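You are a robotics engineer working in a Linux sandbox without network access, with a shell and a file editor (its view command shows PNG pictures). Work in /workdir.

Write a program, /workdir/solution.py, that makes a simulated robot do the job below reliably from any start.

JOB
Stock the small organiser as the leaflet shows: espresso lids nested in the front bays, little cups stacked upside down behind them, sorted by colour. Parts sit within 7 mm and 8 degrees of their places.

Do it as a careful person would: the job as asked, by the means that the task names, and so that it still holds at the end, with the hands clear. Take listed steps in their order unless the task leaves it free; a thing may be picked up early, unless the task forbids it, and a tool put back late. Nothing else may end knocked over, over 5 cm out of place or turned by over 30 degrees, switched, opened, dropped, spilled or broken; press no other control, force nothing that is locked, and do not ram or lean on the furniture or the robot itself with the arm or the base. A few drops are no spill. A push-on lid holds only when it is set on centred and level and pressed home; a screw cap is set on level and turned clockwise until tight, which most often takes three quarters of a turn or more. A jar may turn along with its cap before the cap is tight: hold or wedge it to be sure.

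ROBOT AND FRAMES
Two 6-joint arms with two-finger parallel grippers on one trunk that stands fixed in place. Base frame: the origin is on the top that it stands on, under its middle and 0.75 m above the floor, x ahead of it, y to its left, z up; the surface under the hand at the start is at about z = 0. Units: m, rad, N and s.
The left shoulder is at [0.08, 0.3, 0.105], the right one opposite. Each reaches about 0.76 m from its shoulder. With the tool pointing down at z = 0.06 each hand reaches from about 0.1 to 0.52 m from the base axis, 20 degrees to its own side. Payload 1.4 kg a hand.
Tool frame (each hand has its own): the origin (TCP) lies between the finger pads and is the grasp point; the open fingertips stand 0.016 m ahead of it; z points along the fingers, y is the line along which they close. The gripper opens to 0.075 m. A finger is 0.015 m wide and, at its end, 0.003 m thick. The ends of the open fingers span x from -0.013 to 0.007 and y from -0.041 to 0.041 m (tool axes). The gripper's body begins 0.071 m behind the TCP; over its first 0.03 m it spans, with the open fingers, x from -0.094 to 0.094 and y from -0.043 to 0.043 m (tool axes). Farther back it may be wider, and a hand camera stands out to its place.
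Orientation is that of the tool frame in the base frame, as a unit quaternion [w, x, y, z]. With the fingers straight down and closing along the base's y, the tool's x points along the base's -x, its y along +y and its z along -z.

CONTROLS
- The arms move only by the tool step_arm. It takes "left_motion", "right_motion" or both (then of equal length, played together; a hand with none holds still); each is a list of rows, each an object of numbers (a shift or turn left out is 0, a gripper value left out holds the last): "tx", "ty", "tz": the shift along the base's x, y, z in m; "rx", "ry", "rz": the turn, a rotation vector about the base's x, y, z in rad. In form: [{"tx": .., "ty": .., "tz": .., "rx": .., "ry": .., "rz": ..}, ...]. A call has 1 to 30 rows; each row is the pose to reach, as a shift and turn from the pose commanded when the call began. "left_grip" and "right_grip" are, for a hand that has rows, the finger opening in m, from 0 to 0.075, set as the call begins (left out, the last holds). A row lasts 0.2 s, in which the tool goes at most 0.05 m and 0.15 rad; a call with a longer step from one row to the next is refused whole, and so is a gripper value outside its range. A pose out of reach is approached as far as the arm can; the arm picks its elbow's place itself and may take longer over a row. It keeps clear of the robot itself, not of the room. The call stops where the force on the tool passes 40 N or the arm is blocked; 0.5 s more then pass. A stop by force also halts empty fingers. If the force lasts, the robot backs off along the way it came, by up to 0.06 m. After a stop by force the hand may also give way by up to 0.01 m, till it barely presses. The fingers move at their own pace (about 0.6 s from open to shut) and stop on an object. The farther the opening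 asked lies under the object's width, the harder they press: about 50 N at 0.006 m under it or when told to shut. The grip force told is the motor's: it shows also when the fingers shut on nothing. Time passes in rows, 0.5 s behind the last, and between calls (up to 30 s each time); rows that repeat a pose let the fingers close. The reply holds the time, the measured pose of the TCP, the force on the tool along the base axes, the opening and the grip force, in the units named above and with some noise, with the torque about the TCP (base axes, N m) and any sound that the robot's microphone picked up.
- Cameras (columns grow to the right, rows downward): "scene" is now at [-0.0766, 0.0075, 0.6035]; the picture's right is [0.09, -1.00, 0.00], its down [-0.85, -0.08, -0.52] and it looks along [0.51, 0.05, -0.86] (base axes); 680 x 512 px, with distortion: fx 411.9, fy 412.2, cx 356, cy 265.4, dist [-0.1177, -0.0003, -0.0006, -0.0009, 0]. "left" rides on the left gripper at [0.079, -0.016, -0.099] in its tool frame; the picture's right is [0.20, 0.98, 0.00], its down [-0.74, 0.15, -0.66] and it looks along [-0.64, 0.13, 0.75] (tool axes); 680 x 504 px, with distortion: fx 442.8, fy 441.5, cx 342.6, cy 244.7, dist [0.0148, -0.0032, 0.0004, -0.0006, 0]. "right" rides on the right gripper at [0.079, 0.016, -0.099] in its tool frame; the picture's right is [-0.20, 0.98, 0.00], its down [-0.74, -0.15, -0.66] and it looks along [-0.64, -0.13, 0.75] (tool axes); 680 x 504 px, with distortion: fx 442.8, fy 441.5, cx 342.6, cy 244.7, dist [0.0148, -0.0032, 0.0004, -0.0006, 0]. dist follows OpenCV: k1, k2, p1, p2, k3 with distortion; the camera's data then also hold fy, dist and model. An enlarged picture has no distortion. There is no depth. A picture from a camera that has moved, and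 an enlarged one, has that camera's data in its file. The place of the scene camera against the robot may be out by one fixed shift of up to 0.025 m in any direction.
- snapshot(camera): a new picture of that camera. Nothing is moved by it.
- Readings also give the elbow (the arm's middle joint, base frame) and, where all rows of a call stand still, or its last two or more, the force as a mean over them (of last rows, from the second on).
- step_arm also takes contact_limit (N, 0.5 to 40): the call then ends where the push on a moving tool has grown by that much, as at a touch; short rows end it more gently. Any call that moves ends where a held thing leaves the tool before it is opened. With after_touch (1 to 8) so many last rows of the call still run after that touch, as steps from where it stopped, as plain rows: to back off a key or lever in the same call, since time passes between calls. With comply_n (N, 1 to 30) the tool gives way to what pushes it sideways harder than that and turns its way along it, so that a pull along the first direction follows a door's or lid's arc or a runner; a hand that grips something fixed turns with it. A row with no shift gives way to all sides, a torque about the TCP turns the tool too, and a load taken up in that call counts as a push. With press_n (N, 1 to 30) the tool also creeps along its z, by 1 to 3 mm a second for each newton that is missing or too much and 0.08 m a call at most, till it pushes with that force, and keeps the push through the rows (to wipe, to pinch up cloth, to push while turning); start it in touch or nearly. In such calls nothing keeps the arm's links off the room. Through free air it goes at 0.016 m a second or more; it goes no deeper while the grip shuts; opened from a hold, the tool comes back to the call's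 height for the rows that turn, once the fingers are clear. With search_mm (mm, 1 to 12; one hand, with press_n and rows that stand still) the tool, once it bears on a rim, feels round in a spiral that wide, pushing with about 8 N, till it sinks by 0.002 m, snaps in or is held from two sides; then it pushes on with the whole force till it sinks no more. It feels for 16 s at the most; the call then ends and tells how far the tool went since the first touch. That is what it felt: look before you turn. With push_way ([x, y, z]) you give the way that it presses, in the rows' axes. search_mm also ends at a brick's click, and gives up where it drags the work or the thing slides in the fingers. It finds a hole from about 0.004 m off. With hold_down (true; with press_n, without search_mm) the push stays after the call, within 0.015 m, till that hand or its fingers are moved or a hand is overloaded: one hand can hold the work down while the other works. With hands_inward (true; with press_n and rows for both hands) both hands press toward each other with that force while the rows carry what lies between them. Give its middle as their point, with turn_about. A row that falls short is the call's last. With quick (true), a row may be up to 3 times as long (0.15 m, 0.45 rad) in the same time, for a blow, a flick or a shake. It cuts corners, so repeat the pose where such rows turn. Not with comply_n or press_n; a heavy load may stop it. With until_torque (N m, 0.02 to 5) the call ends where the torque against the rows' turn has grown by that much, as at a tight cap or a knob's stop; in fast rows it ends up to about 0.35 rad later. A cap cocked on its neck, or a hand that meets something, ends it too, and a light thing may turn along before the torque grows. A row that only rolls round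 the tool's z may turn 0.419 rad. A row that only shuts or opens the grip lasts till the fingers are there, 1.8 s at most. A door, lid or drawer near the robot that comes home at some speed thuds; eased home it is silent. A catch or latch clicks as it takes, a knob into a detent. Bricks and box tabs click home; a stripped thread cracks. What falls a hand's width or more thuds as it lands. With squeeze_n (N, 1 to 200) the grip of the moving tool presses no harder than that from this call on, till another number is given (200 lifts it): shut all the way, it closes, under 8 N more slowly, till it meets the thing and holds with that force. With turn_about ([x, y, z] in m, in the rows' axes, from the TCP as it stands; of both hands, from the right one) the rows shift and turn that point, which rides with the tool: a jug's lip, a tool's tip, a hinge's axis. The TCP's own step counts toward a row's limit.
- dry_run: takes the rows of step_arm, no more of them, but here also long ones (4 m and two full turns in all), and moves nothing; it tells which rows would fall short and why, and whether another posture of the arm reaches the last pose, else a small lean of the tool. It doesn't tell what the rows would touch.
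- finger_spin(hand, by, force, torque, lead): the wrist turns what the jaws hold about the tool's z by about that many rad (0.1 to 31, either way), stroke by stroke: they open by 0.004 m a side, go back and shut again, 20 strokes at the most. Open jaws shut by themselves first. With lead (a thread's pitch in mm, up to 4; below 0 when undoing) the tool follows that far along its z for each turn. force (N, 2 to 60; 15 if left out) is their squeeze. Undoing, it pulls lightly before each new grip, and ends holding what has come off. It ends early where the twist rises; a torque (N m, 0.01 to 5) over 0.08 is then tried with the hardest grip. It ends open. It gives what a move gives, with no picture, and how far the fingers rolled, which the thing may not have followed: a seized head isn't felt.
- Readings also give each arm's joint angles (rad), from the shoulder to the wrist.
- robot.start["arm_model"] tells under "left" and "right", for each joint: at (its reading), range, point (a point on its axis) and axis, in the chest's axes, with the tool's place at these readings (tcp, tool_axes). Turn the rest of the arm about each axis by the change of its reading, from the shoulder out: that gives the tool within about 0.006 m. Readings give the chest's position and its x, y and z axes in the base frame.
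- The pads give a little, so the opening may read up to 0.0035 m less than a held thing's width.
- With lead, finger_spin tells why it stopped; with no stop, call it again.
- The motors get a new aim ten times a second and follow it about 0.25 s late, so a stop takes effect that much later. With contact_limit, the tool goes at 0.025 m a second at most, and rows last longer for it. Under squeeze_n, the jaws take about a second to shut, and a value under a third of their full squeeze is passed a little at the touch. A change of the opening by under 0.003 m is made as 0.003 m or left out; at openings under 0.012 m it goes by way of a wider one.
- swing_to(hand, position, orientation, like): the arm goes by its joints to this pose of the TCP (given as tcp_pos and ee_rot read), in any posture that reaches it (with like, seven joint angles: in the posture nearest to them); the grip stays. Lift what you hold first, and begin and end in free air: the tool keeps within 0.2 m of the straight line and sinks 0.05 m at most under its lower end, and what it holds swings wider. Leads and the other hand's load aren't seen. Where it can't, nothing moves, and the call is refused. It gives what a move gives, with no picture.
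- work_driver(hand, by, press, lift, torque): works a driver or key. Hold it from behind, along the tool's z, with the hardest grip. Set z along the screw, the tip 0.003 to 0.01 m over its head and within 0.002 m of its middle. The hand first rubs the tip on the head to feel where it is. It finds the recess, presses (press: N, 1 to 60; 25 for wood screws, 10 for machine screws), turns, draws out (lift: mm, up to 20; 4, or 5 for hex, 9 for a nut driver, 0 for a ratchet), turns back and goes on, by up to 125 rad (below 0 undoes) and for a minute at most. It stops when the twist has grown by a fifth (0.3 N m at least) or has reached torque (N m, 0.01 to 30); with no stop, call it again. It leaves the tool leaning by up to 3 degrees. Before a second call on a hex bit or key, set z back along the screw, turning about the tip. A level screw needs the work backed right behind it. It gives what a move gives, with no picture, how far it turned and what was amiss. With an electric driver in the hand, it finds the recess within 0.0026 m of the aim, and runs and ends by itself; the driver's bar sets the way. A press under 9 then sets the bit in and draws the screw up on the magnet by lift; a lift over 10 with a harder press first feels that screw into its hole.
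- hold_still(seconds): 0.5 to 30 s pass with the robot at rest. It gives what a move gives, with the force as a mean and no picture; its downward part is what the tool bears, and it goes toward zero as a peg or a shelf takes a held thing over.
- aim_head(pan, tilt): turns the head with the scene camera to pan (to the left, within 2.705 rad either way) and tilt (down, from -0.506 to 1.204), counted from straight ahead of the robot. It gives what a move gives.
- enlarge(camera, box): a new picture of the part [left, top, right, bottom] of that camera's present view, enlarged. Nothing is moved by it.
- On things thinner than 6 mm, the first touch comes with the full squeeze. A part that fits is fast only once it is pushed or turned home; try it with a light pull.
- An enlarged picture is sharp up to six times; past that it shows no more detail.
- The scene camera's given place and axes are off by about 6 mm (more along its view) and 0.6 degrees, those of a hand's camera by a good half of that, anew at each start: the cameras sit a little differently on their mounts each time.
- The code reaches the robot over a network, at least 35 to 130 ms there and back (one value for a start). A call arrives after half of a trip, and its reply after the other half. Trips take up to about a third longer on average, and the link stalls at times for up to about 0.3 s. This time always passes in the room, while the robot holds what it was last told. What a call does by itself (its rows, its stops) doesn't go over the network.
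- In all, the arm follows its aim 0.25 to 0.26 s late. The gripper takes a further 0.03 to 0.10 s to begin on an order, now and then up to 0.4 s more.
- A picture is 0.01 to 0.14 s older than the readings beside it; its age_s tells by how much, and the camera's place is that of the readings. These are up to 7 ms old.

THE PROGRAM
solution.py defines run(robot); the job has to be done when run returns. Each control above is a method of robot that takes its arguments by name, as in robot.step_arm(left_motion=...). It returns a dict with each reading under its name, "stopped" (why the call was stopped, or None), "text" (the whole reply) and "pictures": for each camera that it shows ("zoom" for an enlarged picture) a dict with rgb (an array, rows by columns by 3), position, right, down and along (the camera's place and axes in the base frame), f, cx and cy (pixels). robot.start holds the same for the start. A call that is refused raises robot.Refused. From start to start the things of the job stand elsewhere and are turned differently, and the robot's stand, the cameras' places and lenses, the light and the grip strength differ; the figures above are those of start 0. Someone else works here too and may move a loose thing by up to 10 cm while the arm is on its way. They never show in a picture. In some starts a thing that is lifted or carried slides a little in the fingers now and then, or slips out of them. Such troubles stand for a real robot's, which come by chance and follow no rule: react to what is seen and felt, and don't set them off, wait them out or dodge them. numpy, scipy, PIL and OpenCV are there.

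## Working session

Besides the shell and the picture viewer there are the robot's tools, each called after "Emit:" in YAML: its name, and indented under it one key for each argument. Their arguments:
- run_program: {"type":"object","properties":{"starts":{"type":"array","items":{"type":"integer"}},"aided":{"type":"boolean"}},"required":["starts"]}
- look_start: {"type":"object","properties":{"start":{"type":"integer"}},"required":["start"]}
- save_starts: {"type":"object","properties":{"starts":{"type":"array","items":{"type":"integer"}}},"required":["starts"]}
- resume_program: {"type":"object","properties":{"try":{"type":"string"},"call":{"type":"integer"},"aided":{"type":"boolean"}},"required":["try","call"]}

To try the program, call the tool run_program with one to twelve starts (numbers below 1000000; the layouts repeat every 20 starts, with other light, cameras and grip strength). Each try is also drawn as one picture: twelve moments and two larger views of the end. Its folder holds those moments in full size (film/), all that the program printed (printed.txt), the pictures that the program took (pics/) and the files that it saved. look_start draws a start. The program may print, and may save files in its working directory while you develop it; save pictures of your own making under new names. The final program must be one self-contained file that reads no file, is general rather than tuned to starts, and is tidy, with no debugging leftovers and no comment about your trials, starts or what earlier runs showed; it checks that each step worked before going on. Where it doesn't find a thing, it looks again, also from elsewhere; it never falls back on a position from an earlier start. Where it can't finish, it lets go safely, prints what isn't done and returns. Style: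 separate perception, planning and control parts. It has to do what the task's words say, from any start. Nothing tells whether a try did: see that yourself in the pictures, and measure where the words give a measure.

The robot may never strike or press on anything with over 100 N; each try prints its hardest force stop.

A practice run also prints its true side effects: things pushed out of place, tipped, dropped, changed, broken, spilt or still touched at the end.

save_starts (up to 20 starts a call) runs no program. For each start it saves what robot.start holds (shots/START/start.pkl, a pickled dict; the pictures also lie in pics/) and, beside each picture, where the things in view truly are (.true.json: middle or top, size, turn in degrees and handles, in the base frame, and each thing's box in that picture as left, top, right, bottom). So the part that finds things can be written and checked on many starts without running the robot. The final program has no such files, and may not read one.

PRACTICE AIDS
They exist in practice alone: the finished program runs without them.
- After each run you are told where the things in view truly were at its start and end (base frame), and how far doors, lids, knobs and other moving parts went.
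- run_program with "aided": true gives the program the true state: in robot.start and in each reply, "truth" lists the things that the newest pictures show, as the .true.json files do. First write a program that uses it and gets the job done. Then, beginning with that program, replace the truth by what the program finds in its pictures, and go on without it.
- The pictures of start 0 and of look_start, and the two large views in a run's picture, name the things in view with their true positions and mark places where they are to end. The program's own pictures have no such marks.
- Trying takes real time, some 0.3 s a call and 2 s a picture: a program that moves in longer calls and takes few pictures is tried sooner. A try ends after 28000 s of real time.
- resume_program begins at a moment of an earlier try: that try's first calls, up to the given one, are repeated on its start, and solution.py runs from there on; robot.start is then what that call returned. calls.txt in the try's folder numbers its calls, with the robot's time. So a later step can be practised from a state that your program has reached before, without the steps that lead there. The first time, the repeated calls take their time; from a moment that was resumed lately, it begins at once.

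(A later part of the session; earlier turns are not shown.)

```bash
cd /workdir && cat src/e_survey.py
```

```text
# =============================================================================
# Perception: the whole table in the scene camera
# =============================================================================

GRID_PITCH = 4 * MM
GRID_ORIGIN = np.array([-0.1, -0.64])
GRID = GRID_ORIGIN + GRID_PITCH * np.stack(np.meshgrid(np.arange(210), np.arange(320), indexing="ij"), -1)
TALLEST = 0.15


@dataclass(eq=False)
class Part:
    shape: RoundShape
    colour: str
    pose: np.ndarray            # its yaw is that of the part's mark, unless it has fallen
    fallen: bool = False        # it lies in some other way than standing on the table or on a stack
    doubt: np.ndarray = None    # how far off a fallen one may be, either way along the scene camera's sight

    @property
    def place(self):
        return self.pose[:3, 3]

    def deviation(self, pose):
        """How far it lies from this pose, in shares of what the job allows."""
        relative = inverse(pose) @ self.pose
        angle = max(abs(wrap(yaw_of(relative), self.shape.period)), angle_between(relative[:3, 2], UP))
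        return max(np.linalg.norm(relative[:3, 3]) / ALLOWED_SHIFT, angle / ALLOWED_TURN)

    def __str__(self):
        return f"{self.colour} {self.shape.name} at ({self.place[0]:.3f}, {self.place[1]:.3f})"


def flat_shifts(xs, ys, z=0.0):
    return np.stack(np.meshgrid(xs, ys, [z], indexing="ij"), -1).reshape(-1, 3)


def at_height(view, point, height):
    """Where the line of sight through the point has this height."""
    return view.eye + (point - view.eye) * (view.eye[2] - height) / (view.eye[2] - point[2])


def find_organiser(view):
    """The organiser anywhere before the robot, in a picture of the whole table."""
    starts = []
    for x, y, yaw in itertools.product((0.27, 0.41), (-0.2, 0.0, 0.2), np.arange(-30, 31, 5) * DEG):
        shifts = flat_shifts(np.arange(-0.07, 0.07, 0.005), np.arange(-0.1, 0.1, 0.005))
        scores = score_shifts(view, ORGANISER, upright((x, y, 0), yaw), shifts, 2.5)
        starts.append((scores.max(), upright((x, y, 0) + shifts[scores.argmax()], yaw)))
    starts.sort(key=lambda start: -start[0])
    spread = belief(0.02, 0.7 * DEG, yaw=5 * DEG)
    return max((fit_outline(view, ORGANISER, pose, spread) for _, pose in starts[:6]), key=lambda fit: fit.merit)


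def find_fixture(view, shape, known):
    """The pose of a large thing that stands square to the table, or None. It is first looked for where it was."""
    spread = belief(0.01, 0.3 * DEG, yaw=3 * DEG, height=1 * MM)
    if known is not None:
        fit = fit_outline(view, shape, known, spread)
        if fit.merit > 0.5:
            return fit.pose
    shifts, fits = flat_shifts(np.arange(0.3, 0.68, 0.004), np.arange(-0.3, 0.3, 0.004)), []
    for pose in (make_pose((0, y, 0)) for y in (-0.3, 0.3)):
        best = shifts[score_shifts(view, shape, pose, shifts, 2.5).argmax()]
        fits.append(fit_outline(view, shape, shifted(pose, best), spread))
    fit = max(fits, key=lambda fit: fit.merit)
    return fit.pose if fit.merit > 0.45 else known


def round_things(view, shapes):
    """Whatever looks like one of these shapes standing on the table, the likeliest first: (shape, fit)."""
    tile, steps = 0.08, np.arange(-0.04, 0.04, 0.0025)
    xs, ys = 0.08 + tile * np.arange(8), -0.48 + tile * np.arange(13)
    shifts, spread, found = flat_shifts(steps, steps), belief(0.005, 0.3 * DEG, height=0.002), []
    for shape in shapes:
        scores = np.block([[score_shifts(view, shape, make_pose((x, y, 0)), shifts, 1, 50).reshape(len(steps), -1)
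                            for y in ys] for x in xs])
        peaks = np.argwhere((scores >= ndimage.maximum_filter(scores, 9)) & (scores > 0.15))
        for i, j in sorted(peaks, key=lambda peak: -scores[tuple(peak)])[:30]:
            pose = make_pose((xs[0] + steps[0] + 0.0025 * i, ys[0] + steps[0] + 0.0025 * j, 0))
            fit = fit_outline(view, shape, pose, spread, widths=(1.5, 1.0, 0.8))
            if fit.seen > 0.5 and fit.merit > 0.36:
                found.append((shape, fit))
    return sorted(found, key=lambda item: -item[1].merit)


class Change:
    """How much a picture of the table has changed before each of its points."""

    def __init__(self, before, now):
        self.view, self.floor = now, np.dstack([GRID, np.zeros(GRID.shape[:2])])
        old, new = (view.read(view.project(self.floor), np.log(view.smooth + 20)) for view in (before, now))
        shown = now.shows(now.project(self.floor)) & (np.abs(GRID[..., 1]) < 0.46)
        self.size = np.minimum(np.abs(new - old - np.median((new - old)[shown], 0)).mean(2) * shown, 0.12)

    def spots(self):
        """The points where it has changed over a part's width, the likeliest first."""
        size = ndimage.gaussian_filter(self.size, 4)
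        peaks = (size >= ndimage.maximum_filter(size, 15)) & (size > 0.045)
        return self.floor[peaks][np.argsort(-size[peaks])]

    def behind(self, hull):
        """The mean change where the picture shows this hull."""
        inside = self.view.read(self.view.project(self.floor), np.float32(self.view.silhouette(hull, 1)))
        return (self.size * inside).sum() / (inside.sum() + 1e-9)


def edge_on(view, shape, pose):
    """Whether it is a lid that would show as little more than straight lines, which any long edge bears out."""
    return shape is LID and abs(angle_between(pose[:3, 2], view.eye - pose[:3, 3]) - np.pi / 2) < 15 * DEG


def find_lying(view, shape, spot, ways, level, spread, tries):
    """The best fit of a part that lies before this spot with its lowest point about at level.

    ways tells how it may lie: the headings and tilts of its axis.
    """
    middle, steps, starts = shape.height / 2 * UP, np.arange(-0.033, 0.034, 0.003), []
    shifts = flat_shifts(steps, steps)
    for heading, tilt in ways:
        rotation = turn(heading * UP) @ turn((0, tilt, 0))
        height = level + ((middle - shape.hull()) @ rotation[2]).max()
        pose = make_pose(at_height(view, spot, height) - rotation @ middle, rotation)
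        if not edge_on(view, shape, pose):
            scores = score_shifts(view, shape, pose, shifts, 4, 60)
            peaks = scores >= ndimage.maximum_filter(scores.reshape(len(steps), -1), 3).ravel()
            starts += [(score, pose, shift) for score, shift in zip(scores[peaks], shifts[peaks])]
    starts.sort(key=lambda start: -start[0])
    fits = [fit_outline(view, shape, shifted(pose, shift), spread) for _, pose, shift in starts[:tries]]
    return max(fits, key=lambda fit: fit.merit - edge_on(view, shape, fit.pose))


def find_anyhow(view, shape, spot, table):
    """Fits of a part before this spot that rests on the table or on something known, each with its merit."""
    on_side = np.pi / 2 + np.arctan2(shape.radius - shape.top_radius, shape.height)
    at_rest = [(0, 0), (0, np.pi)] + [(heading * DEG, on_side) for heading in range(0, 360, 10) if shape is CUP]
    fit = find_lying(view, shape, spot, at_rest, 0.0, belief(0.01, 1 * DEG, yaw=8 * DEG, height=2 * MM), 12)
    yield fit, fit.merit
    anyhow = list(zip(np.arange(200) * 137.5 * DEG, np.arccos(np.linspace(1, -1, 200))))
    for level in (0.0, 0.025, 0.05, 0.075):
        if table.to_things(at_height(view, spot, level + 0.015)[None]) < (0.04 if level else 0.06):
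            fit = find_lying(view, shape, spot, anyhow, level, belief(0.01, 10 * DEG, height=4 * MM + level / 10), 30)
            if table.to_things(apply(fit.pose, shape.hull())) < 10 * MM:
                yield fit, fit.merit - 0.06


def measure_in_bay(view, part, anyhow=False):
    """The part as the view shows it near its pose, or None. With anyhow it may lie anywhere in the bay."""
    shape, reach = part.shape, 25 * MM if anyhow else 10 * MM
    crown, tilt = CrownShape(shape), 2 * DEG if shape is LID else 1 * DEG
    slants = np.vstack([np.zeros(3), ring(14 * DEG, 0, np.arange(6) * np.pi / 3)])
    level = search_outline(view, crown, part.pose, belief(0.4 * reach, tilt, height=1 * MM), reach)
    aslant = search_outline(view, crown, part.pose, belief(0.6 * reach, 8 * DEG, height=3 * MM), reach,
                            turns=slants, tries=8)
    fit = aslant if aslant.support > level.support + 0.09 else level
    angle = mark_turn(view, shape, fit.pose, part.colour) if fit.support > 0.48 else None
    log('bay', fit=fit, err=difference(fit.pose, part.pose), mark=angle, part=str(part), anyhow=anyhow)  #DEV
    if fit.support <= 0.48 or anyhow and angle is None:
        return None
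    pose = spun(fit.pose, angle or 0.0)
    if angle_between(pose[:3, 2], UP) < 7 * DEG:
        pose = upright(apply(pose, shape.height * UP) - shape.height * UP, yaw_of(pose))
    return Part(shape, part.colour, pose)


def clutter_heights(view, organiser, known):
    """How high something unknown may stand on each grid cell, where the view shows no table, mat or known hull."""
    level = np.log(cv2.GaussianBlur(view.rgb, (0, 0), 1.5) + 6)
    sample = view.project(apply(organiser, flat_shifts(np.linspace(-0.18, -0.11, 8), np.linspace(-0.1, 0.1, 12))))
    relative = level - np.median(view.read(sample[None], level)[0], 0)
    slope = np.hypot(*np.gradient(level.mean(2)))
    table = (relative.mean(2) > -1.0) & (relative[..., 0] - relative[..., 2] < 0.3) & (slope < 0.035)
    mat = (relative[..., 0] - relative[..., 1] > 0.3) & (relative[..., 0] > -1.8)
    labels, count = ndimage.label(ndimage.binary_opening(table, np.ones((3, 3))))
    large = np.flatnonzero(np.bincount(labels.ravel(), minlength=count + 1) > 2500)
    bare = np.isin(labels, large[large > 0]) | ndimage.binary_opening(mat, np.ones((3, 3)))
    for hull in known:
        bare |= view.silhouette(hull, 5)
    taken = ndimage.binary_opening(~bare, np.ones((8, 8))).astype(np.float32)
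    heights, standing = np.zeros(GRID.shape[:2]), np.ones(GRID.shape[:2], bool)
    for z in np.arange(0, TALLEST + 0.001, 0.01):
        standing &= view.read(view.project(np.dstack([GRID, np.full(GRID.shape[:2], z)])), taken) > 0.5
        heights[standing] = z
    return heights


class Table:
    """What is known of the things on the table."""

    def __init__(self):
        self.organiser = None
        self.fixtures = {BOARD: None, BIG_ORGANISER: None}
        self.loose = []      # parts that are not known to be in their places, be they in a bay
        self.fallen = []
        self.carried = []
        self.stocked = {bay: [] for bay in LEAFLET}
        self.clutter = None

    def lacking(self, bay):
        return bay.count - len(self.stocked[bay])

    def lost(self, shapes=(LID, CUP)):
        """The bays for which too few parts of these shapes are known."""
        known = self.loose + self.fallen + self.carried
        return [bay for bay in LEAFLET if bay.shape in shapes and len(bay.own(known)) < self.lacking(bay)]

    def next_seat(self, bay):
        return self.organiser @ bay.seat(len(self.stocked[bay]))

    def next_aim(self, bay):
        """The next seat, but near enough to the stack as it stands for a part to drop into place."""
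        seat, stack = self.next_seat(bay), self.stocked[bay]
        aside = (stack[-1].place - seat[:3, 3]) * (1, 1, 0) if stack else np.zeros(3)
        return shifted(seat, aside * (1 - bay.shape.play / max(np.linalg.norm(aside), bay.shape.play)))

    def bay_at(self, place):
        local = apply(inverse(self.organiser), place) * (1, 1, 0)
        if ORGANISER.distance(local) > 0:
            return None
        return min(LEAFLET, key=lambda bay: np.linalg.norm((local - bay.floor)[:2]))

    def loose_in(self, bay):
        """The loose parts in this bay; with None, those outside the organiser."""
        return [part for part in self.loose if self.bay_at(part.place) is bay]

    def in_bays(self, bays=LEAFLET):
        return [part for bay in bays if bay is not None for part in self.stocked[bay] + self.loose_in(bay)]

    def parts(self):
        return self.loose_in(None) + self.in_bays() + self.fallen

    def move_organiser(self, pose):
        for part in self.in_bays():
            part.pose = pose @ inverse(self.organiser) @ part.pose
        self.organiser = pose

    def things(self, without=()):
        """The shape and pose of the known things, the organiser and some parts aside."""
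        fixtures = [(shape, pose) for shape, pose in self.fixtures.items() if pose is not None]
        return fixtures + [(part.shape, part.pose) for part in self.parts() if part not in without]

    def to_things(self, points):
        """How near these points come to anything known."""
        return min(shape.distance(apply(inverse(pose), points)).min()
                   for shape, pose in [(ORGANISER, self.organiser), *self.things()])

    def hulls(self):
        hulls = [apply(pose, shape.hull()) for shape, pose in [(ORGANISER, self.organiser), *self.things()]]
        big = self.fixtures[BIG_ORGANISER]
        return hulls if big is None else hulls + [apply(big, hull) for hull in BIG_ORGANISER.cup_hulls()]

    def hulls_before(self, part, eye):
        """The hulls of the things that may hide the part from this eye."""
        probes = np.array([part.place, part.place + 0.01 * (eye - part.place) * (1, 1, 0)]) + 5 * MM * UP
        hulls, others = [], self.things([part, *self.in_bays([self.bay_at(part.place)])])
        for shape, pose in [(ORGANISER, self.organiser), *others]:
            here, nearer = shape.distance(apply(inverse(pose), probes))
            if 0 < nearer < here:
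                hulls.append(apply(pose, shape.hull()))
        return hulls

    def is_free(self, place):
        """Whether a part that isn't known yet could stand here, outside the organiser."""
        outside = np.abs(apply(inverse(self.organiser), place)[:2]) - (ORGANISER.half_depth, ORGANISER.half_width)
        apart = [np.linalg.norm(part.place - place) for part in self.loose + self.fallen]
        return outside.max() > 0.02 and min(apart, default=1.0) > 0.052

    def hides(self, point, eye):
        """Whether a known part stands between the eye and this point."""
        ray = point + np.outer(np.arange(0.015, 0.2, 0.005), (eye - point) / np.linalg.norm(eye - point))
        return any(part.shape.distance(apply(inverse(part.pose), ray)).min() < 0 for part in self.parts())

    def knows(self, shape, pose):
        """Whether a known part lies about like this."""
        return any(part.shape is shape and np.linalg.norm((part.place - pose[:3, 3]) * (1, 1, 0.5)) < 12 * MM
                   and angle_between(part.pose[:3, 2], pose[:3, 2]) < 25 * DEG for part in self.parts())


class Surveyor:
    """Keeps the table up to date with the scene camera. The arms must be out of its sight."""
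    AIMS = ((0.0, 0.95), (-0.45, 0.95), (0.45, 0.95), (0.0, 1.2))

    def __init__(self, robot, table):
        self.robot, self.table = robot, table
        self.aim = None
        self.before = None    # the last picture of the table in which no part was amiss
        self.lift, self.twist = 0.0, np.eye(3)    # by which the camera's given pose is put right

    def _view(self, picture):
        view = View(picture)
        view.pose = make_pose(view.eye + self.lift * UP, view.pose[:3, :3] @ self.twist)
        return view

    def wide(self, aim):
        if aim != self.aim:
            self.robot.aim_head(pan=aim[0], tilt=aim[1])
            self.aim = aim
        return self._view(self.robot.snapshot(camera="scene")["pictures"]["scene"])

    def enlarged(self, wide, points):
        """A new, enlarged picture of where these points lie in the wide view."""
        pixels, whole = wide.project(points), np.array([wide.width, wide.height])
        size = whole * np.clip(((np.ptp(pixels, axis=0) + 24) / whole).max(), 1 / 5, 1)
        corner = np.clip((pixels.min(0) + pixels.max(0) - size) / 2, 0, whole - size)
        box = [int(value) for value in (*corner, *(corner + size))]
        return self._view(self.robot.enlarge(camera="scene", box=box)["pictures"]["zoom"])

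    def survey(self):
        """Returns whether the organiser was found."""
        for aim in self.AIMS:
            wide = self.wide(aim)
            if self._track_organiser(wide):
                break
        else:
            return False
        if aim != self.AIMS[0]:
            wide = self.wide(self.AIMS[0])
        self._look_over(wide)
        return True

    def _look_over(self, wide):
        table, close = self.table, self._close_up(wide)
        table.fixtures = {shape: find_fixture(wide, shape, pose) for shape, pose in table.fixtures.items()}
        inside = filter(None, [measure_in_bay(close, part) for bay in LEAFLET for part in table.loose_in(bay)])
        table.loose = [*(part for part in table.loose_in(None) if self._still_there(wide, part)), *inside]
        table.fallen = []
        if self.before is not None:
            # Straight edges may pass for a cup on its side, so a cup is first looked for standing.
            if table.lost([CUP]):
                self._discover(self._cover(self.wide(self.aim)), [CUP])
            if table.lost():
                self._look_for_fallen(wide)
        self._discover(self._cover(wide))
        for aim in self.AIMS[1:]:
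            if table.lost():
                self._discover(self._cover(self.wide(aim)))
        for bay in LEAFLET:
            if not table.loose_in(bay) and not table.fallen:
                self._check_stack(close, bay)
        if not table.lost() and not table.fallen:
            self.before = wide
        table.clutter = clutter_heights(wide, table.organiser, table.hulls())

    def _cover(self, view):
        view.cover(apply(self.table.organiser, ORGANISER.hull()), 2)
        for part in self.table.in_bays():
            view.cover(apply(part.pose, part.shape.hull()), 3)
        return view

    def _track_organiser(self, wide):
        known = self.table.organiser
        if known is not None:
            fit = fit_outline(wide, ORGANISER, known, belief(4 * MM, 0.05 * DEG, yaw=2 * DEG, height=0.2 * MM))
            step = difference(fit.pose, known)
            if fit.merit > 0.4 and np.linalg.norm(step[:3]) < 2 * MM and abs(step[5]) < 1 * DEG:
                return True
        fit = find_organiser(wide)
        if fit.merit < 0.35:
            return False
        close = self.enlarged(wide, apply(fit.pose, ORGANISER.hull()))
        tilt = 0.7 * DEG if known is None else 0.1 * DEG
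        fit = search_outline(close, ORGANISER, upright(fit.pose[:3, 3], yaw_of(fit.pose)),
                             belief(0.015, tilt, yaw=2 * DEG), 6 * MM, 8 * MM)
        if fit.merit < 0.4:
            return False
        if known is None:
            level = upright((0, 0, 0), yaw_of(fit.pose))[:3, :3] @ fit.pose[:3, :3].T
            place = close.eye + level @ (fit.pose[:3, 3] - close.eye)
            self.lift, self.twist = -place[2], close.pose[:3, :3].T @ level @ close.pose[:3, :3]
            wide.pose = make_pose(wide.eye + self.lift * UP, wide.pose[:3, :3] @ self.twist)
            self.table.organiser = upright(place * (1, 1, 0), yaw_of(fit.pose))
        else:
            self.table.move_organiser(upright(at_height(close, fit.pose[:3, 3], 0), yaw_of(fit.pose)))
        return True

    def _close_up(self, wide):
        """An enlarged view of the bays, with its pose set so that it shows the organiser where the table has it."""
        organiser = self.table.organiser
        box = np.vstack([ORGANISER.hull(), *(apply(bay.seat(bay.count - 1), bay.shape.hull()) for bay in LEAFLET)])
        close = self.enlarged(wide, apply(organiser, box))
        fit = search_outline(close, ORGANISER, organiser, belief(3 * MM, 0.05 * DEG, 1.5 * DEG, 0.2 * MM), 4 * MM)
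        log('insp', fit=fit, err=difference(fit.pose, organiser))  #DEV
        close.pose = organiser @ inverse(fit.pose) @ close.pose
        return close

    def _check_stack(self, close, bay):
        """If the stack's top is not as it was, a lost part has fallen on it, or else it counts as loose again."""
        table, stack = self.table, self.table.stocked[bay]
        top = measure_in_bay(close, stack[-1]) if stack else None
        if top: log('top', bay=str(bay), dev=round(top.deviation(stack[-1].pose), 2))  #DEV
        if top and np.linalg.norm(top.place - stack[-1].place) < 1.2 * MM and top.deviation(stack[-1].pose) < 0.5:
            return
        for kind in table.lost():
            if kind.shape is bay.shape or not stack:
                fallen = measure_in_bay(close, Part(kind.shape, kind.colour, table.next_seat(bay)), anyhow=True)
                if fallen:
                    table.loose.append(fallen)
                    return
        if stack:
            stack.pop()
            table.loose += [top] if top else []

    def _still_there(self, wide, part):
        fit = fit_outline(wide, part.shape, part.pose, belief(3 * MM, 0.3 * DEG, height=1 * MM), widths=(1.5, 1.0, 0.8))
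        return fit.merit > 0.36 and np.linalg.norm(fit.pose[:3, 3] - part.place) < 4 * MM

    def _look_for_fallen(self, wide):
        """Adds the lost parts that lie where the picture has changed."""
        change, found = Change(self.before, wide), []
        for spot in change.spots()[:6]:
            close = self.enlarged(wide, at_height(wide, spot, 0.02) + ring(0.075, 0, np.arange(8) * np.pi / 4))
            fits = [(merit - 4 * max(0.09 - change.behind(apply(fit.pose, shape.hull())), 0), close, shape, fit)
                    for shape in (LID, CUP) for fit, merit in find_anyhow(close, shape, spot, self.table)
                    if not self.table.hides(apply(fit.pose, shape.height / 2 * UP), close.eye)
                    and not edge_on(close, shape, fit.pose)]
            found += sorted(fits, key=lambda item: item[0])[-1:]
        for merit, close, shape, fit in sorted(found, key=lambda item: -item[0]):
            log('fallen', fit=fit, merit=round(merit, 2), shape=shape.name, at=apply(fit.pose, shape.height / 2 * UP) / MM, tilt=round(np.arccos(fit.pose[2, 2]) / DEG), low=round(apply(fit.pose, shape.hull())[:, 2].min() / MM))  #DEV
            if merit > 0.48:
                self._admit_anyhow(close, shape, fit)

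    def _admit_anyhow(self, view, shape, fit):
        table, pose, hull = self.table, fit.pose, apply(fit.pose, shape.hull())
        lowest, kinds = hull[hull[:, 2].argmin()], table.lost([shape])
        on_table = lowest[2] < 12 * MM and table.bay_at(lowest) is None
        if on_table:
            pose = shifted(pose, at_height(view, lowest, 0) - lowest)
        if on_table and angle_between(pose[:3, 2], UP) < 7 * DEG:
            self._admit(view, shape, fit)
        elif kinds and not table.knows(shape, pose):
            doubt = np.zeros(3) if on_table else lowest - at_height(view, lowest, lowest[2] + 15 * MM)
            table.fallen.append(Part(shape, kinds[0].colour, pose, fallen=True, doubt=doubt))

    def _discover(self, wide, shapes=(LID, CUP)):
        """Adds the standing parts that the wide view hints at and an enlarged one bears out."""
        hints = [(shape, fit.pose) for shape, fit in round_things(wide, shapes)] if self.table.lost(shapes) else []
        for _ in range(8):
            hints = [hint for hint in hints if self.table.is_free(hint[1][:3, 3])]
            if not hints or not self.table.lost(shapes):
                return
            near = [np.linalg.norm(pose[:3, 3] - hints[0][1][:3, 3]) < 0.15 for _, pose in hints]
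            group = list(itertools.compress(hints, near))
            hints = list(itertools.compress(hints, np.logical_not(near)))
            close = self.enlarged(wide, np.vstack([apply(pose, shape.hull()) for shape, pose in group]))
            spread = belief(5 * MM, 0.3 * DEG, height=3 * MM)
            fits = [(shape, search_outline(close, shape, pose, spread, 6 * MM, tries=2)) for shape, pose in group]
            for shape, fit in sorted(fits, key=lambda item: -item[1].merit):
                self._admit(close, shape, fit)

    def _admit(self, view, shape, fit):
        place, colour = at_height(view, fit.pose[:3, 3], 0), colour_of(view, shape, fit.pose)
        if fit.merit > 0.42 and colour and self.table.is_free(place):
            angle = mark_turn(view, shape, fit.pose, colour)
            if angle is not None or fit.merit > 0.6:
                yaw = yaw_of(fit.pose) + (angle or 0.0)
                self.table.loose.append(Part(shape, colour, upright(place, yaw)))
```

```bash
cd /workdir && cat src/g_planner.py
```

```text
# =============================================================================
# Planning: room for the gripper, grasps and routes
# =============================================================================

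OPEN = 75 * MM
YAWS = np.arange(72) * 5 * DEG
HOVER = 25 * MM
FINGERTIP = np.array([(6, 0, 16), (-6, 0, 16)]) * MM
EXTRA_LEAN = 0.12    # of the tool, as a share of the tilt of the part that it rolls upright
STANDOFF = make_pose((22 * MM, 0, -75 * MM))    # from a grasp to where the hand's camera first looks
CAMERA_AT = np.array([79, 0, -99]) * MM         # in the tool frame


@dataclass(frozen=True)
class Handling:
    """How a shape is held. Both shapes give, so the fingers are set to an opening and not to a force."""
    tip_height: float    # of the fingertips over the part's foot
    axis_at: float       # where the part's axis crosses the fingers, along the tool's z
    width: float         # of the part where it is held
    opened: float        # the opening with which the fingers come to it
    opened_in_bay: float
    closing: tuple       # the openings to which they then go in turn
    drop: float          # how far over its seat on another part it is let go
    leans: dict          # of the tool, in degrees, and what speaks against each
    waist: float         # the height on its axis at which a fallen one is pinched
    felt: tuple          # the least grip force with it in the hand, if it is also seen there and if it is not


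HANDLING = {
    LID: Handling(tip_height=0.0, axis_at=16 * MM, width=64.5 * MM, opened=OPEN, opened_in_bay=68.5 * MM,
                  closing=(62 * MM,), drop=1.5 * MM, waist=2 * MM, felt=(0.35, 3.0),
                  leans={-30: 3.0, -20: 2.5, -10: 2.0, 0: 1.0, 10: 0.5, 17: 0.0, 24: 0.2, 31: 1.2, 38: 2.5}),
    CUP: Handling(tip_height=36 * MM, axis_at=10 * MM, width=50.6 * MM, opened=65 * MM, opened_in_bay=62 * MM,
                  closing=(53.5 * MM, 48.3 * MM), drop=8 * MM, waist=43 * MM, felt=(-np.inf, 0.35),
                  leans={0: 1.0, 10: 0.4, 17: 0.0, 24: 0.2, 31: 0.8, 38: 1.5, 45: 2.5}),
}


def waist_of(shape, pose):
    return apply(pose, HANDLING[shape].waist * UP)


def grasp_pose(shape, yaw, lean):
    """The tool in the frame of the part that it holds."""
    tool, handling = tool_pose((0, 0, 0), yaw, lean), HANDLING[shape]
    lowest = apply(tool, FINGERTIP)[:, 2].min()
    on_axis = apply(tool, (7.5 * MM * lean if shape is LID else 0.0, 0, handling.axis_at))
    return shifted(tool, np.r_[-on_axis[:2], handling.tip_height - lowest])


GRASPS = {shape: np.array([[grasp_pose(shape, yaw, lean * DEG) for lean in handling.leans] for yaw in YAWS])
          for shape, handling in HANDLING.items()}


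def rolling(shape, in_hand, pose, grasp):
    """For a part that is held at a tilt and is to stand at pose: the tool pose that brings its rim to the table, and
    the level shift that then rolls it over its rim, turning between the fingers, till it would fall upright.

    The tool leans farther than in the grasp so as to leave the part less to turn.
    """
    tool, waist = pose @ grasp, HANDLING[shape].waist
    axis = (tool @ in_hand)[:3, 2]
    hinge = np.cross(UP, axis) / (np.linalg.norm(axis[:2]) + 1e-9)
    tilt, tipping = angle_between(UP, axis) / (1 + EXTRA_LEAN), np.arctan2(shape.radius, waist)
    tool, outward = moved(tool, np.r_[0, 0, 0, -EXTRA_LEAN * tilt * hinge]), np.cross(hinge, UP)
    # How far the fingers stand out over the rim's lowest point, before and after the roll.
    before, after = np.hypot(shape.radius, waist) * np.sin(np.array([tilt, 0.4 * tipping]) - tipping)
    tool = shifted(tool, pose[:3, 3] + (shape.radius + before) * outward - waist_of(shape, tool @ in_hand))
    lowest = min(apply(tool @ in_hand, shape.hull())[:, 2].min(), apply(tool, FINGERTIP)[:, 2].min())
    rolls = 0.4 * tipping < tilt < tipping + 35 * DEG
    return shifted(tool, (3 * MM - lowest) * UP), rolls * (after - before) * outward


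def gripper_points(gap):
    """Points on the wedge-shaped fingers, the gripper's body, the wrist and the camera, in the tool frame."""
    points = []
    for z in (16, 11, 6, 0, -6, -12, -18, -24, -30, -36, -43, -49, -58, -71):
        far, pad = np.interp(z, (-49, -45, -36, 0, 16), (-97, -78, -58, -21, -6)), gap / 2 / MM
        outer = pad + min(2.6 + 0.29 * (16 - z), 24)
        points += itertools.product(np.linspace(far, 7, 2 + int(-far / 22)), (-outer, -pad, pad, outer), (z,))
    points += itertools.product(np.linspace(-94, 7, 6), np.linspace(-43, 43, 5), (-71, -100))
    points += [(x, y, z) for x, z in ((94, -97), (102, -120), (62, -116), (30, -110)) for y in (-34, 0, 34)]
    points += [p for r, z in ((32, -130), (50, -165), (60, -200))
               for p in ring(r, z, np.arange(8) * np.pi / 4) + (-44, 0, 0)]
    return np.array(points) * MM


class Room:
    """Tells how far points are from what stands on the table."""
    LAYER, LAYERS = 0.01, 30
    POST_RADIUS = 0.045

    def __init__(self, table, posts):
        self.table, self.posts = table, posts
        floor = np.dstack([GRID, np.zeros(GRID.shape[:2])])
        heights = np.where(table.clutter >= TALLEST, self.LAYER * self.LAYERS, table.clutter)
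        heights[self._to_organiser(floor) < 25 * MM] = 0
        if table.fixtures[BIG_ORGANISER] is not None:
            heights[BIG_ORGANISER.distance(apply(inverse(table.fixtures[BIG_ORGANISER]), floor)) < 60 * MM] = 0
        for part in table.loose + table.fallen:
            heights[np.linalg.norm(GRID - part.place[:2], axis=2) < part.shape.radius + 8 * MM] = 0
        self.field = np.ones((self.LAYERS, *heights.shape))
        for layer in range(1, self.LAYERS):
            taken = heights >= (layer - 0.5) * self.LAYER
            across = cv2.distanceTransform(np.uint8(~taken), cv2.DIST_L2, 5)
            across -= cv2.distanceTransform(np.uint8(taken), cv2.DIST_L2, 5)
            self.field[layer] = np.minimum(across * GRID_PITCH, np.maximum(self.field[layer - 1], 0) + self.LAYER)
        self.field[0] = self.field[1]

    def _to_organiser(self, points, bay=None):
        """The organiser counts as solid but for the given bay."""
        local = apply(inverse(self.table.organiser), points)
        if bay is None:
            return ORGANISER.distance(local)
        return np.maximum(ORGANISER.distance(local), (BAY_HALF_SIZE - np.abs(local - bay.floor)[..., :2]).min(-1))

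    def to_known(self, points, without=(), bay=None):
        """The least distance of each set of points from known things, but for some parts and the hollow of a bay."""
        distances = [self._to_organiser(points, bay)]
        distances += [np.linalg.norm(points[..., :2] - post, axis=-1) - self.POST_RADIUS for post in self.posts]
        box = points.min((0, 1)), points.max((0, 1))
        for shape, pose in self.table.things(without):
            if shape not in HANDLING or np.linalg.norm(np.clip(pose[:3, 3], *box) - pose[:3, 3]) < 0.1:
                distances.append(shape.distance(apply(inverse(pose), points)))
        return np.min(distances, axis=(0, -1))

    def to_clutter(self, points):
        """The same for unknown things; less than 0 inside them."""
        cells = np.concatenate([points[..., 2:] / self.LAYER, (points[..., :2] - GRID_ORIGIN) / GRID_PITCH], -1)
        return ndimage.map_coordinates(self.field, np.moveaxis(cells, -1, 0), order=1, mode="nearest").min(-1)


@dataclass
class Site:
    """The pose of a part where it is taken or set down."""
    pose: np.ndarray
    bay: Bay = None
    hover: float = HOVER    # from this far above, the hand goes straight down
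    clear: float = HOVER    # this far above, a held part passes over everything near
    middle: np.ndarray = None    # of the organiser

    def opening(self, shape):
        """Of the fingers, as they come to a part here or leave it."""
        return HANDLING[shape].opened if self.bay is None else HANDLING[shape].opened_in_bay

    def look_from(self, tools):
        """For tool poses at the site, those from which the hand's camera looks at it first."""
        if self.bay is None:
            return tools @ STANDOFF
        back = np.cross(UP, tools[..., :3, 1])
        beyond = np.maximum(back @ (self.middle - self.pose[:3, 3]), 0)
        return all_shifted(tools, back * (beyond[..., None] + 30 * MM) + self.clear * UP)


@dataclass
class Move:
    hand: str
    part: Part
    grasp: np.ndarray    # the tool in the part's frame
    target: Site         # None where that is settled once the part is in the hand
    cost: float


class Planner:
    """Chooses the next move. A part that no one grasp brings into its bay turned right is set down between two."""
    REGRASP_COST = 3.0

    def __init__(self, table, models, failures):
        self.table, self.models, self.failures = table, models, failures
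        feet = [model.foot + model.shift for model in models.values()]
        self.room = Room(table, [*feet, np.mean(feet, axis=0) - (0.06, 0)])

    def site_at(self, pose):
        bay = self.table.bay_at(pose[:3, 3])
        if bay is None:
            return Site(pose)
        walls = ORGANISER.height if bay.floor[0] > 0 else ORGANISER.cross_height
        tops = [part.place[2] + part.shape.height for part in self.table.stocked[bay]]
        others = [part.place[2] + part.shape.height for part in self.table.in_bays() if part.shape is bay.shape]
        hover = max(max([walls, *tops]) + 7 * MM, pose[2, 3] + HOVER)
        clear = max([hover, *others]) + 15 * MM
        return Site(pose, bay, hover - pose[2, 3], clear - pose[2, 3], self.table.organiser[:3, 3])

    def site_of(self, part):
        return self.site_at(make_pose(waist_of(part.shape, part.pose) - 8 * MM * UP) if part.fallen else part.pose)

    def _costs(self, shape, site, part=None, every=1):
        """What speaks against each grasp at this site: hands x yaws x leans, infinite where it can't be done.

        Where only every so many yaws are worked out, those between count as their worse neighbour.
        """
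        tools = site.pose @ GRASPS[shape][::every].reshape(-1, 4, 4)
        costs = np.zeros(len(tools))
        if site.bay is not None:
            # Leaning far over, or facing the robot, the hand's camera would see too little of the organiser.
            costs += shortfall(-tools[:, 2, 2], np.cos(25 * DEG), 0.03)
            costs[tools[:, :3, 1] @ self.table.organiser[:3, 1] < -0.2] = np.inf
        costs = self._with_access(costs, shape, site, tools, [part, *self.table.in_bays([site.bay])], [site.bay])
        costs = costs.reshape(len(HANDS), len(YAWS) // every, -1) + list(HANDLING[shape].leans.values())
        costs = np.repeat(costs, every, axis=1)
        return np.maximum(costs, np.roll(costs, 1 - every, axis=1))

    def _with_access(self, costs, shape, site, tools, without, bays):
        """For each hand, the costs plus those of getting to these tool poses. Each finger may enter one of the bays."""
        looks, points = site.look_from(tools), gripper_points(site.opening(shape))
        low, high = apply(tools, points), apply(looks, points)
        room = np.min([np.max([self.room.to_known(low[:, side * points[:, 1] >= 0], without, bay) for bay in bays], 0)
                       for side in (-1, 1)], 0)
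        costs = costs + shortfall(room, 12 * MM, 6 * MM if site.bay else 4 * MM) + shortfall(room, 3 * MM, 1.5 * MM)
        costs += shortfall(self.room.to_known(high, without, site.bay), 15 * MM, 6 * MM)
        costs += sum(shortfall(self.room.to_clutter(p), 18 * MM, 8 * MM) for p in (low, high))
        if site.bay is None:    # nothing should stand between the camera and the part
            sight = np.linspace(apply(looks, CAMERA_AT), site.pose[:3, 3] + 10 * MM * UP, 40, axis=1)
            costs += 2.0 * (self.room.to_known(sight, without) < 0)
        costs[room < -2 * MM] = np.inf
        poses = np.array([tools, looks, all_shifted(tools, site.clear * UP)])
        costs = np.array([costs + self._strain(self.models[hand], poses, points, np.isfinite(costs)) for hand in HANDS])
        for hand, failed in self.failures:
            shift = np.linalg.norm(tools[:, :3, 3] - failed[:3, 3], axis=1)
            angle = np.linalg.norm(tools[:, :3, :3] - failed[:3, :3], axis=(1, 2)) / np.sqrt(2)
            costs[HANDS.index(hand)] += 4 * np.exp(-(shift / 0.03) ** 2 - (angle / (20 * DEG)) ** 2)
        return costs

    @staticmethod
    def _strain(model, poses, points, wanted):
        """How far the wrist is twisted, and how near the arm comes to the robot and to the ends of its reach.

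        poses holds three for each grasp: at the site, where the camera looks first, and clear above the site.
        """
        strain, poses = np.full(len(wanted), np.inf), poses[:, wanted]
        if wanted.any() and np.linalg.norm(poses[0, 0, :2, 3] - model.foot) < 0.7:
            poses[2] = all_shifted(poses[2], ring(12 * MM, 0, model.heading(poses[2, :, :3, 3])))
            readings, joints, reached = model.solve(poses.reshape(-1, 4, 4), margin=0.06)
            spare = np.minimum(joints - model.limits[:, 0], model.limits[:, 1] - joints)
            costs = shortfall(spare, 0.25, 0.2).sum(1) + shortfall(joints[:, model.ELBOW], 0.8, 0.12)
            costs += 0.3 * ((joints - model.rest)[:, 4:] ** 2).sum(1) + model.crowding(readings, points)
            costs += shortfall(0.42, np.linalg.norm(readings[:, :2, 3] - model.foot, axis=1), 0.08)
            strain[wanted] = np.where(reached, costs, np.inf).reshape(3, -1).max(0)
        return strain

    def _stages(self, shape, roomy=False):
        """Free places on the table, well apart, where a part could be set down: their poses and grasp costs."""
        places = flat_shifts(np.arange(0.13, 0.36, 0.02), np.arange(-0.3, 0.31, 0.02))
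        points = places[:, None] + np.vstack([ring(r, 10 * MM, np.arange(12) * np.pi / 6) for r in (0, 33 * MM)])
        room = np.minimum(self.room.to_known(points), self.room.to_clutter(points))
        spots = []
        for index in np.argsort(-np.minimum(room, 50 * MM) + 0.05 * np.abs(places[:, 1])):
            if room[index] > 15 * MM and all(np.linalg.norm(places[index] - places[spot]) > 0.065 for spot in spots):
                spots.append(index)
        cramped = roomy * shortfall(room, 45 * MM, 10 * MM)
        return [(make_pose(places[spot]), self._costs(shape, Site(make_pose(places[spot])), every=3) + cramped[spot])
                for spot in spots[:7]]

    def next_move(self, bay, held=None):
        """The cheapest move toward one more part in the bay, or None. held is the move whose part is in the hand."""
        seat, shape, in_the_way = self.table.next_aim(bay), bay.shape, self.table.loose_in(bay)
        if held is None:
            tidying = self._best(self._taking_up(part) for part in self.table.fallen)
            if tidying is not None:
                return tidying
            parts = bay.own(in_the_way or self.table.loose)
            picks = {part: self._costs(shape, self.site_of(part), part) for part in parts}
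        elif in_the_way or held.part.fallen or not bay.own([held.part]):
            return self.setting_down(held)
        else:
            picks = {held.part: self._only(held)}
        puts = self._costs(shape, self.site_at(seat))
        turned = np.roll(puts, -round(shape.period / YAWS[1]), axis=1)
        moves = [self._cheapest(part, costs + put, self.site_at(spun(seat, angle)))
                 for part, costs in picks.items() for put, angle in ((puts, 0.0), (turned, shape.period))]
        puts, stages = np.minimum(puts, turned), []
        for part, costs in sorted(picks.items(), key=lambda item: item[1].min()):
            if costs.min() + puts.min() + self.REGRASP_COST < min(move.cost for move in moves):
                stages = stages or self._stages(shape)
                on_the_spot = [(part.pose, costs)] if held is None and not self.table.bay_at(part.place) else []
                moves += [self._by_way_of(part, costs, stage, puts) for stage in stages + on_the_spot]
        return self._best(moves)

    def setting_down(self, held):
        """The cheapest move that just frees the hand, or None.

        A cup that can't be rolled upright from this grasp is laid down so as to suit the next one.
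        """
        shape, only, onward = held.part.shape, self._only(held), None
        axis = (GRASPS[shape][np.isfinite(only).any(0)][0] @ inverse(held.grasp))[:3, 2]
        if shape is CUP and angle_between(axis, UP) > 75 * DEG:
            onward = np.full(only.shape, 10.0)
            onward[:, round(np.arctan2(axis[1], axis[0]) / YAWS[1]), 0] = 0
        stages = self._stages(shape, roomy=held.part.fallen)
        return self._best(self._by_way_of(held.part, only, stage, onward) for stage in stages)

    def _taking_up(self, part):
        """The cheapest grasp from any side of a fallen part after which it can be rolled upright on a stage."""
        shape, site, handling = part.shape, self.site_of(part), HANDLING[part.shape]
        yaws, leans = (grid.ravel() for grid in np.meshgrid(YAWS[::2], wrap(YAWS)))
        pinch = make_pose((0, 0, -10 * MM))
        tools = part.pose @ np.array([tool_pose(handling.waist * UP, *angles) @ pinch for angles in zip(yaws, leans)])
        # What the part lies on is no higher than its lowest point.
        points = gripper_points(site.opening(shape))
        heights = apply(tools, points)[..., 2] - 0.05 * (FINGERTIP[0, 2] - points[:, 2])
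        lifts = np.maximum(apply(part.pose, shape.hull())[:, 2].min() - heights.min(1), 0)
        usable = (lifts < 7 * MM) & (np.abs(tools[:, 2, 1]) < 0.45) & (tools[:, 2, 2] < -0.55)
        tools, leans, lifts = all_shifted(tools, np.outer(lifts, UP))[usable], leans[usable], lifts[usable]
        to_roll = np.abs(wrap(leans[:, None] - np.array(list(handling.leans)) * DEG))
        uphill = to_roll.min(1) / (1 + EXTRA_LEAN) - np.arctan2(shape.radius, handling.waist)
        costs = (to_roll.min(1) / (60 * DEG)) ** 2 + np.maximum(uphill, 0) / (4 * DEG)
        costs *= 1.0 if site.bay is None else 0.25    # from a bay, it is enough to get it out
        costs += (lifts / (4 * MM)) ** 2 + (tools[:, 2, 1] / 0.2) ** 2 + tools[:, 2, 0] ** 2
        costs = self._with_access(costs, shape, site, tools, [part], LEAFLET)
        onward = [there.min(1)[:, to_roll.argmin(1)] for _, there in self._stages(shape, roomy=True)]
        costs += np.min(onward, axis=0, initial=np.inf)
        hand, index = np.unravel_index(np.argmin(costs), costs.shape)
        return Move(HANDS[hand], part, inverse(part.pose) @ tools[index], None, costs.min())

    @staticmethod
    def _best(moves):
        return min((move for move in moves if np.isfinite(move.cost)), key=lambda move: move.cost, default=None)

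    @staticmethod
    def _only(held):
        """Costs that allow no grasp but the one that is most like that in use, above all in its line of closing."""
        apart = ((GRASPS[held.part.shape] - held.grasp)[..., :3, :3] ** 2 * (1, 10, 1)).sum((2, 3))
        return np.where((np.array(HANDS) == held.hand)[:, None, None] & (apart == apart.min()), 0.0, np.inf)

    @staticmethod
    def _cheapest(part, costs, target):
        hand, yaw, lean = np.unravel_index(np.argmin(costs), costs.shape)
        return Move(HANDS[hand], part, GRASPS[part.shape][yaw, lean], target, costs.min())

    def _by_way_of(self, part, picks, stage, puts=None):
        """The first of two moves, with the part set down on the stage at the turn that suits both best."""
        pose, there = stage
        there = np.array([np.roll(there, -index, axis=1) for index in range(len(YAWS))])
        onward = np.zeros(len(YAWS)) if puts is None else (there + puts).min((1, 2, 3))
        onward = ndimage.maximum_filter1d(onward, 3, mode="wrap") + self.REGRASP_COST
        best = np.argmin((there + picks).min((1, 2, 3)) + onward)
        return self._cheapest(part, there[best] + picks + onward[best], Site(spun(pose, YAWS[best])))

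    def route(self, hand, start, end, points):
        """Tool poses from start to end, as straight and as low as leaves room round these points of the tool."""
        model, routes = self.models[hand], []
        bow = np.outer(np.sin(np.linspace(0, np.pi, 16)), (1, 0, 0))
        for height in np.arange(min(start[2, 3], end[2, 3]), max(start[2, 3], end[2, 3], 0.2) + 0.01, 0.015):
            straight = model.way(self._raised(model, start, height), self._raised(model, end, height), len(bow))
            straight[:, :3, 3] = np.linspace(straight[0, :3, 3], straight[-1, :3, 3], len(bow))
            for bulge in (0.0, 0.04, 0.08):
                way = all_shifted(straight, bulge * bow)
                swept, crowding = apply(way, points), model.crowding(model.solve(way)[0], points).sum()
                cost = shortfall(self.room.to_known(swept), 20 * MM, 8 * MM).sum() + crowding
                cost += shortfall(self.room.to_clutter(swept), 20 * MM, 20 * MM).sum() + (height + bulge) / 0.03
                routes.append((cost, [*way, end]))
                if crowding == 0:
                    break
        return min(routes, key=lambda route: route[0])[1]

    @staticmethod
    def _raised(model, pose, height):
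        """The pose lifted to this height, and drawn back toward the arm's gate as far as the arm needs for that."""
        if height <= pose[2, 3]:
            return pose
        back = np.outer(np.linspace(0, 0.3, 7), (model.gate[:3, 3] - pose[:3, 3]) * (1, 1, 0))
        poses = all_shifted(np.tile(pose, (len(back), 1, 1)), back + (height - pose[2, 3]) * UP)
        reached = model.solve(poses, margin=0.03)[2]
        return poses[np.argmax(reached)] if reached.any() else pose
```

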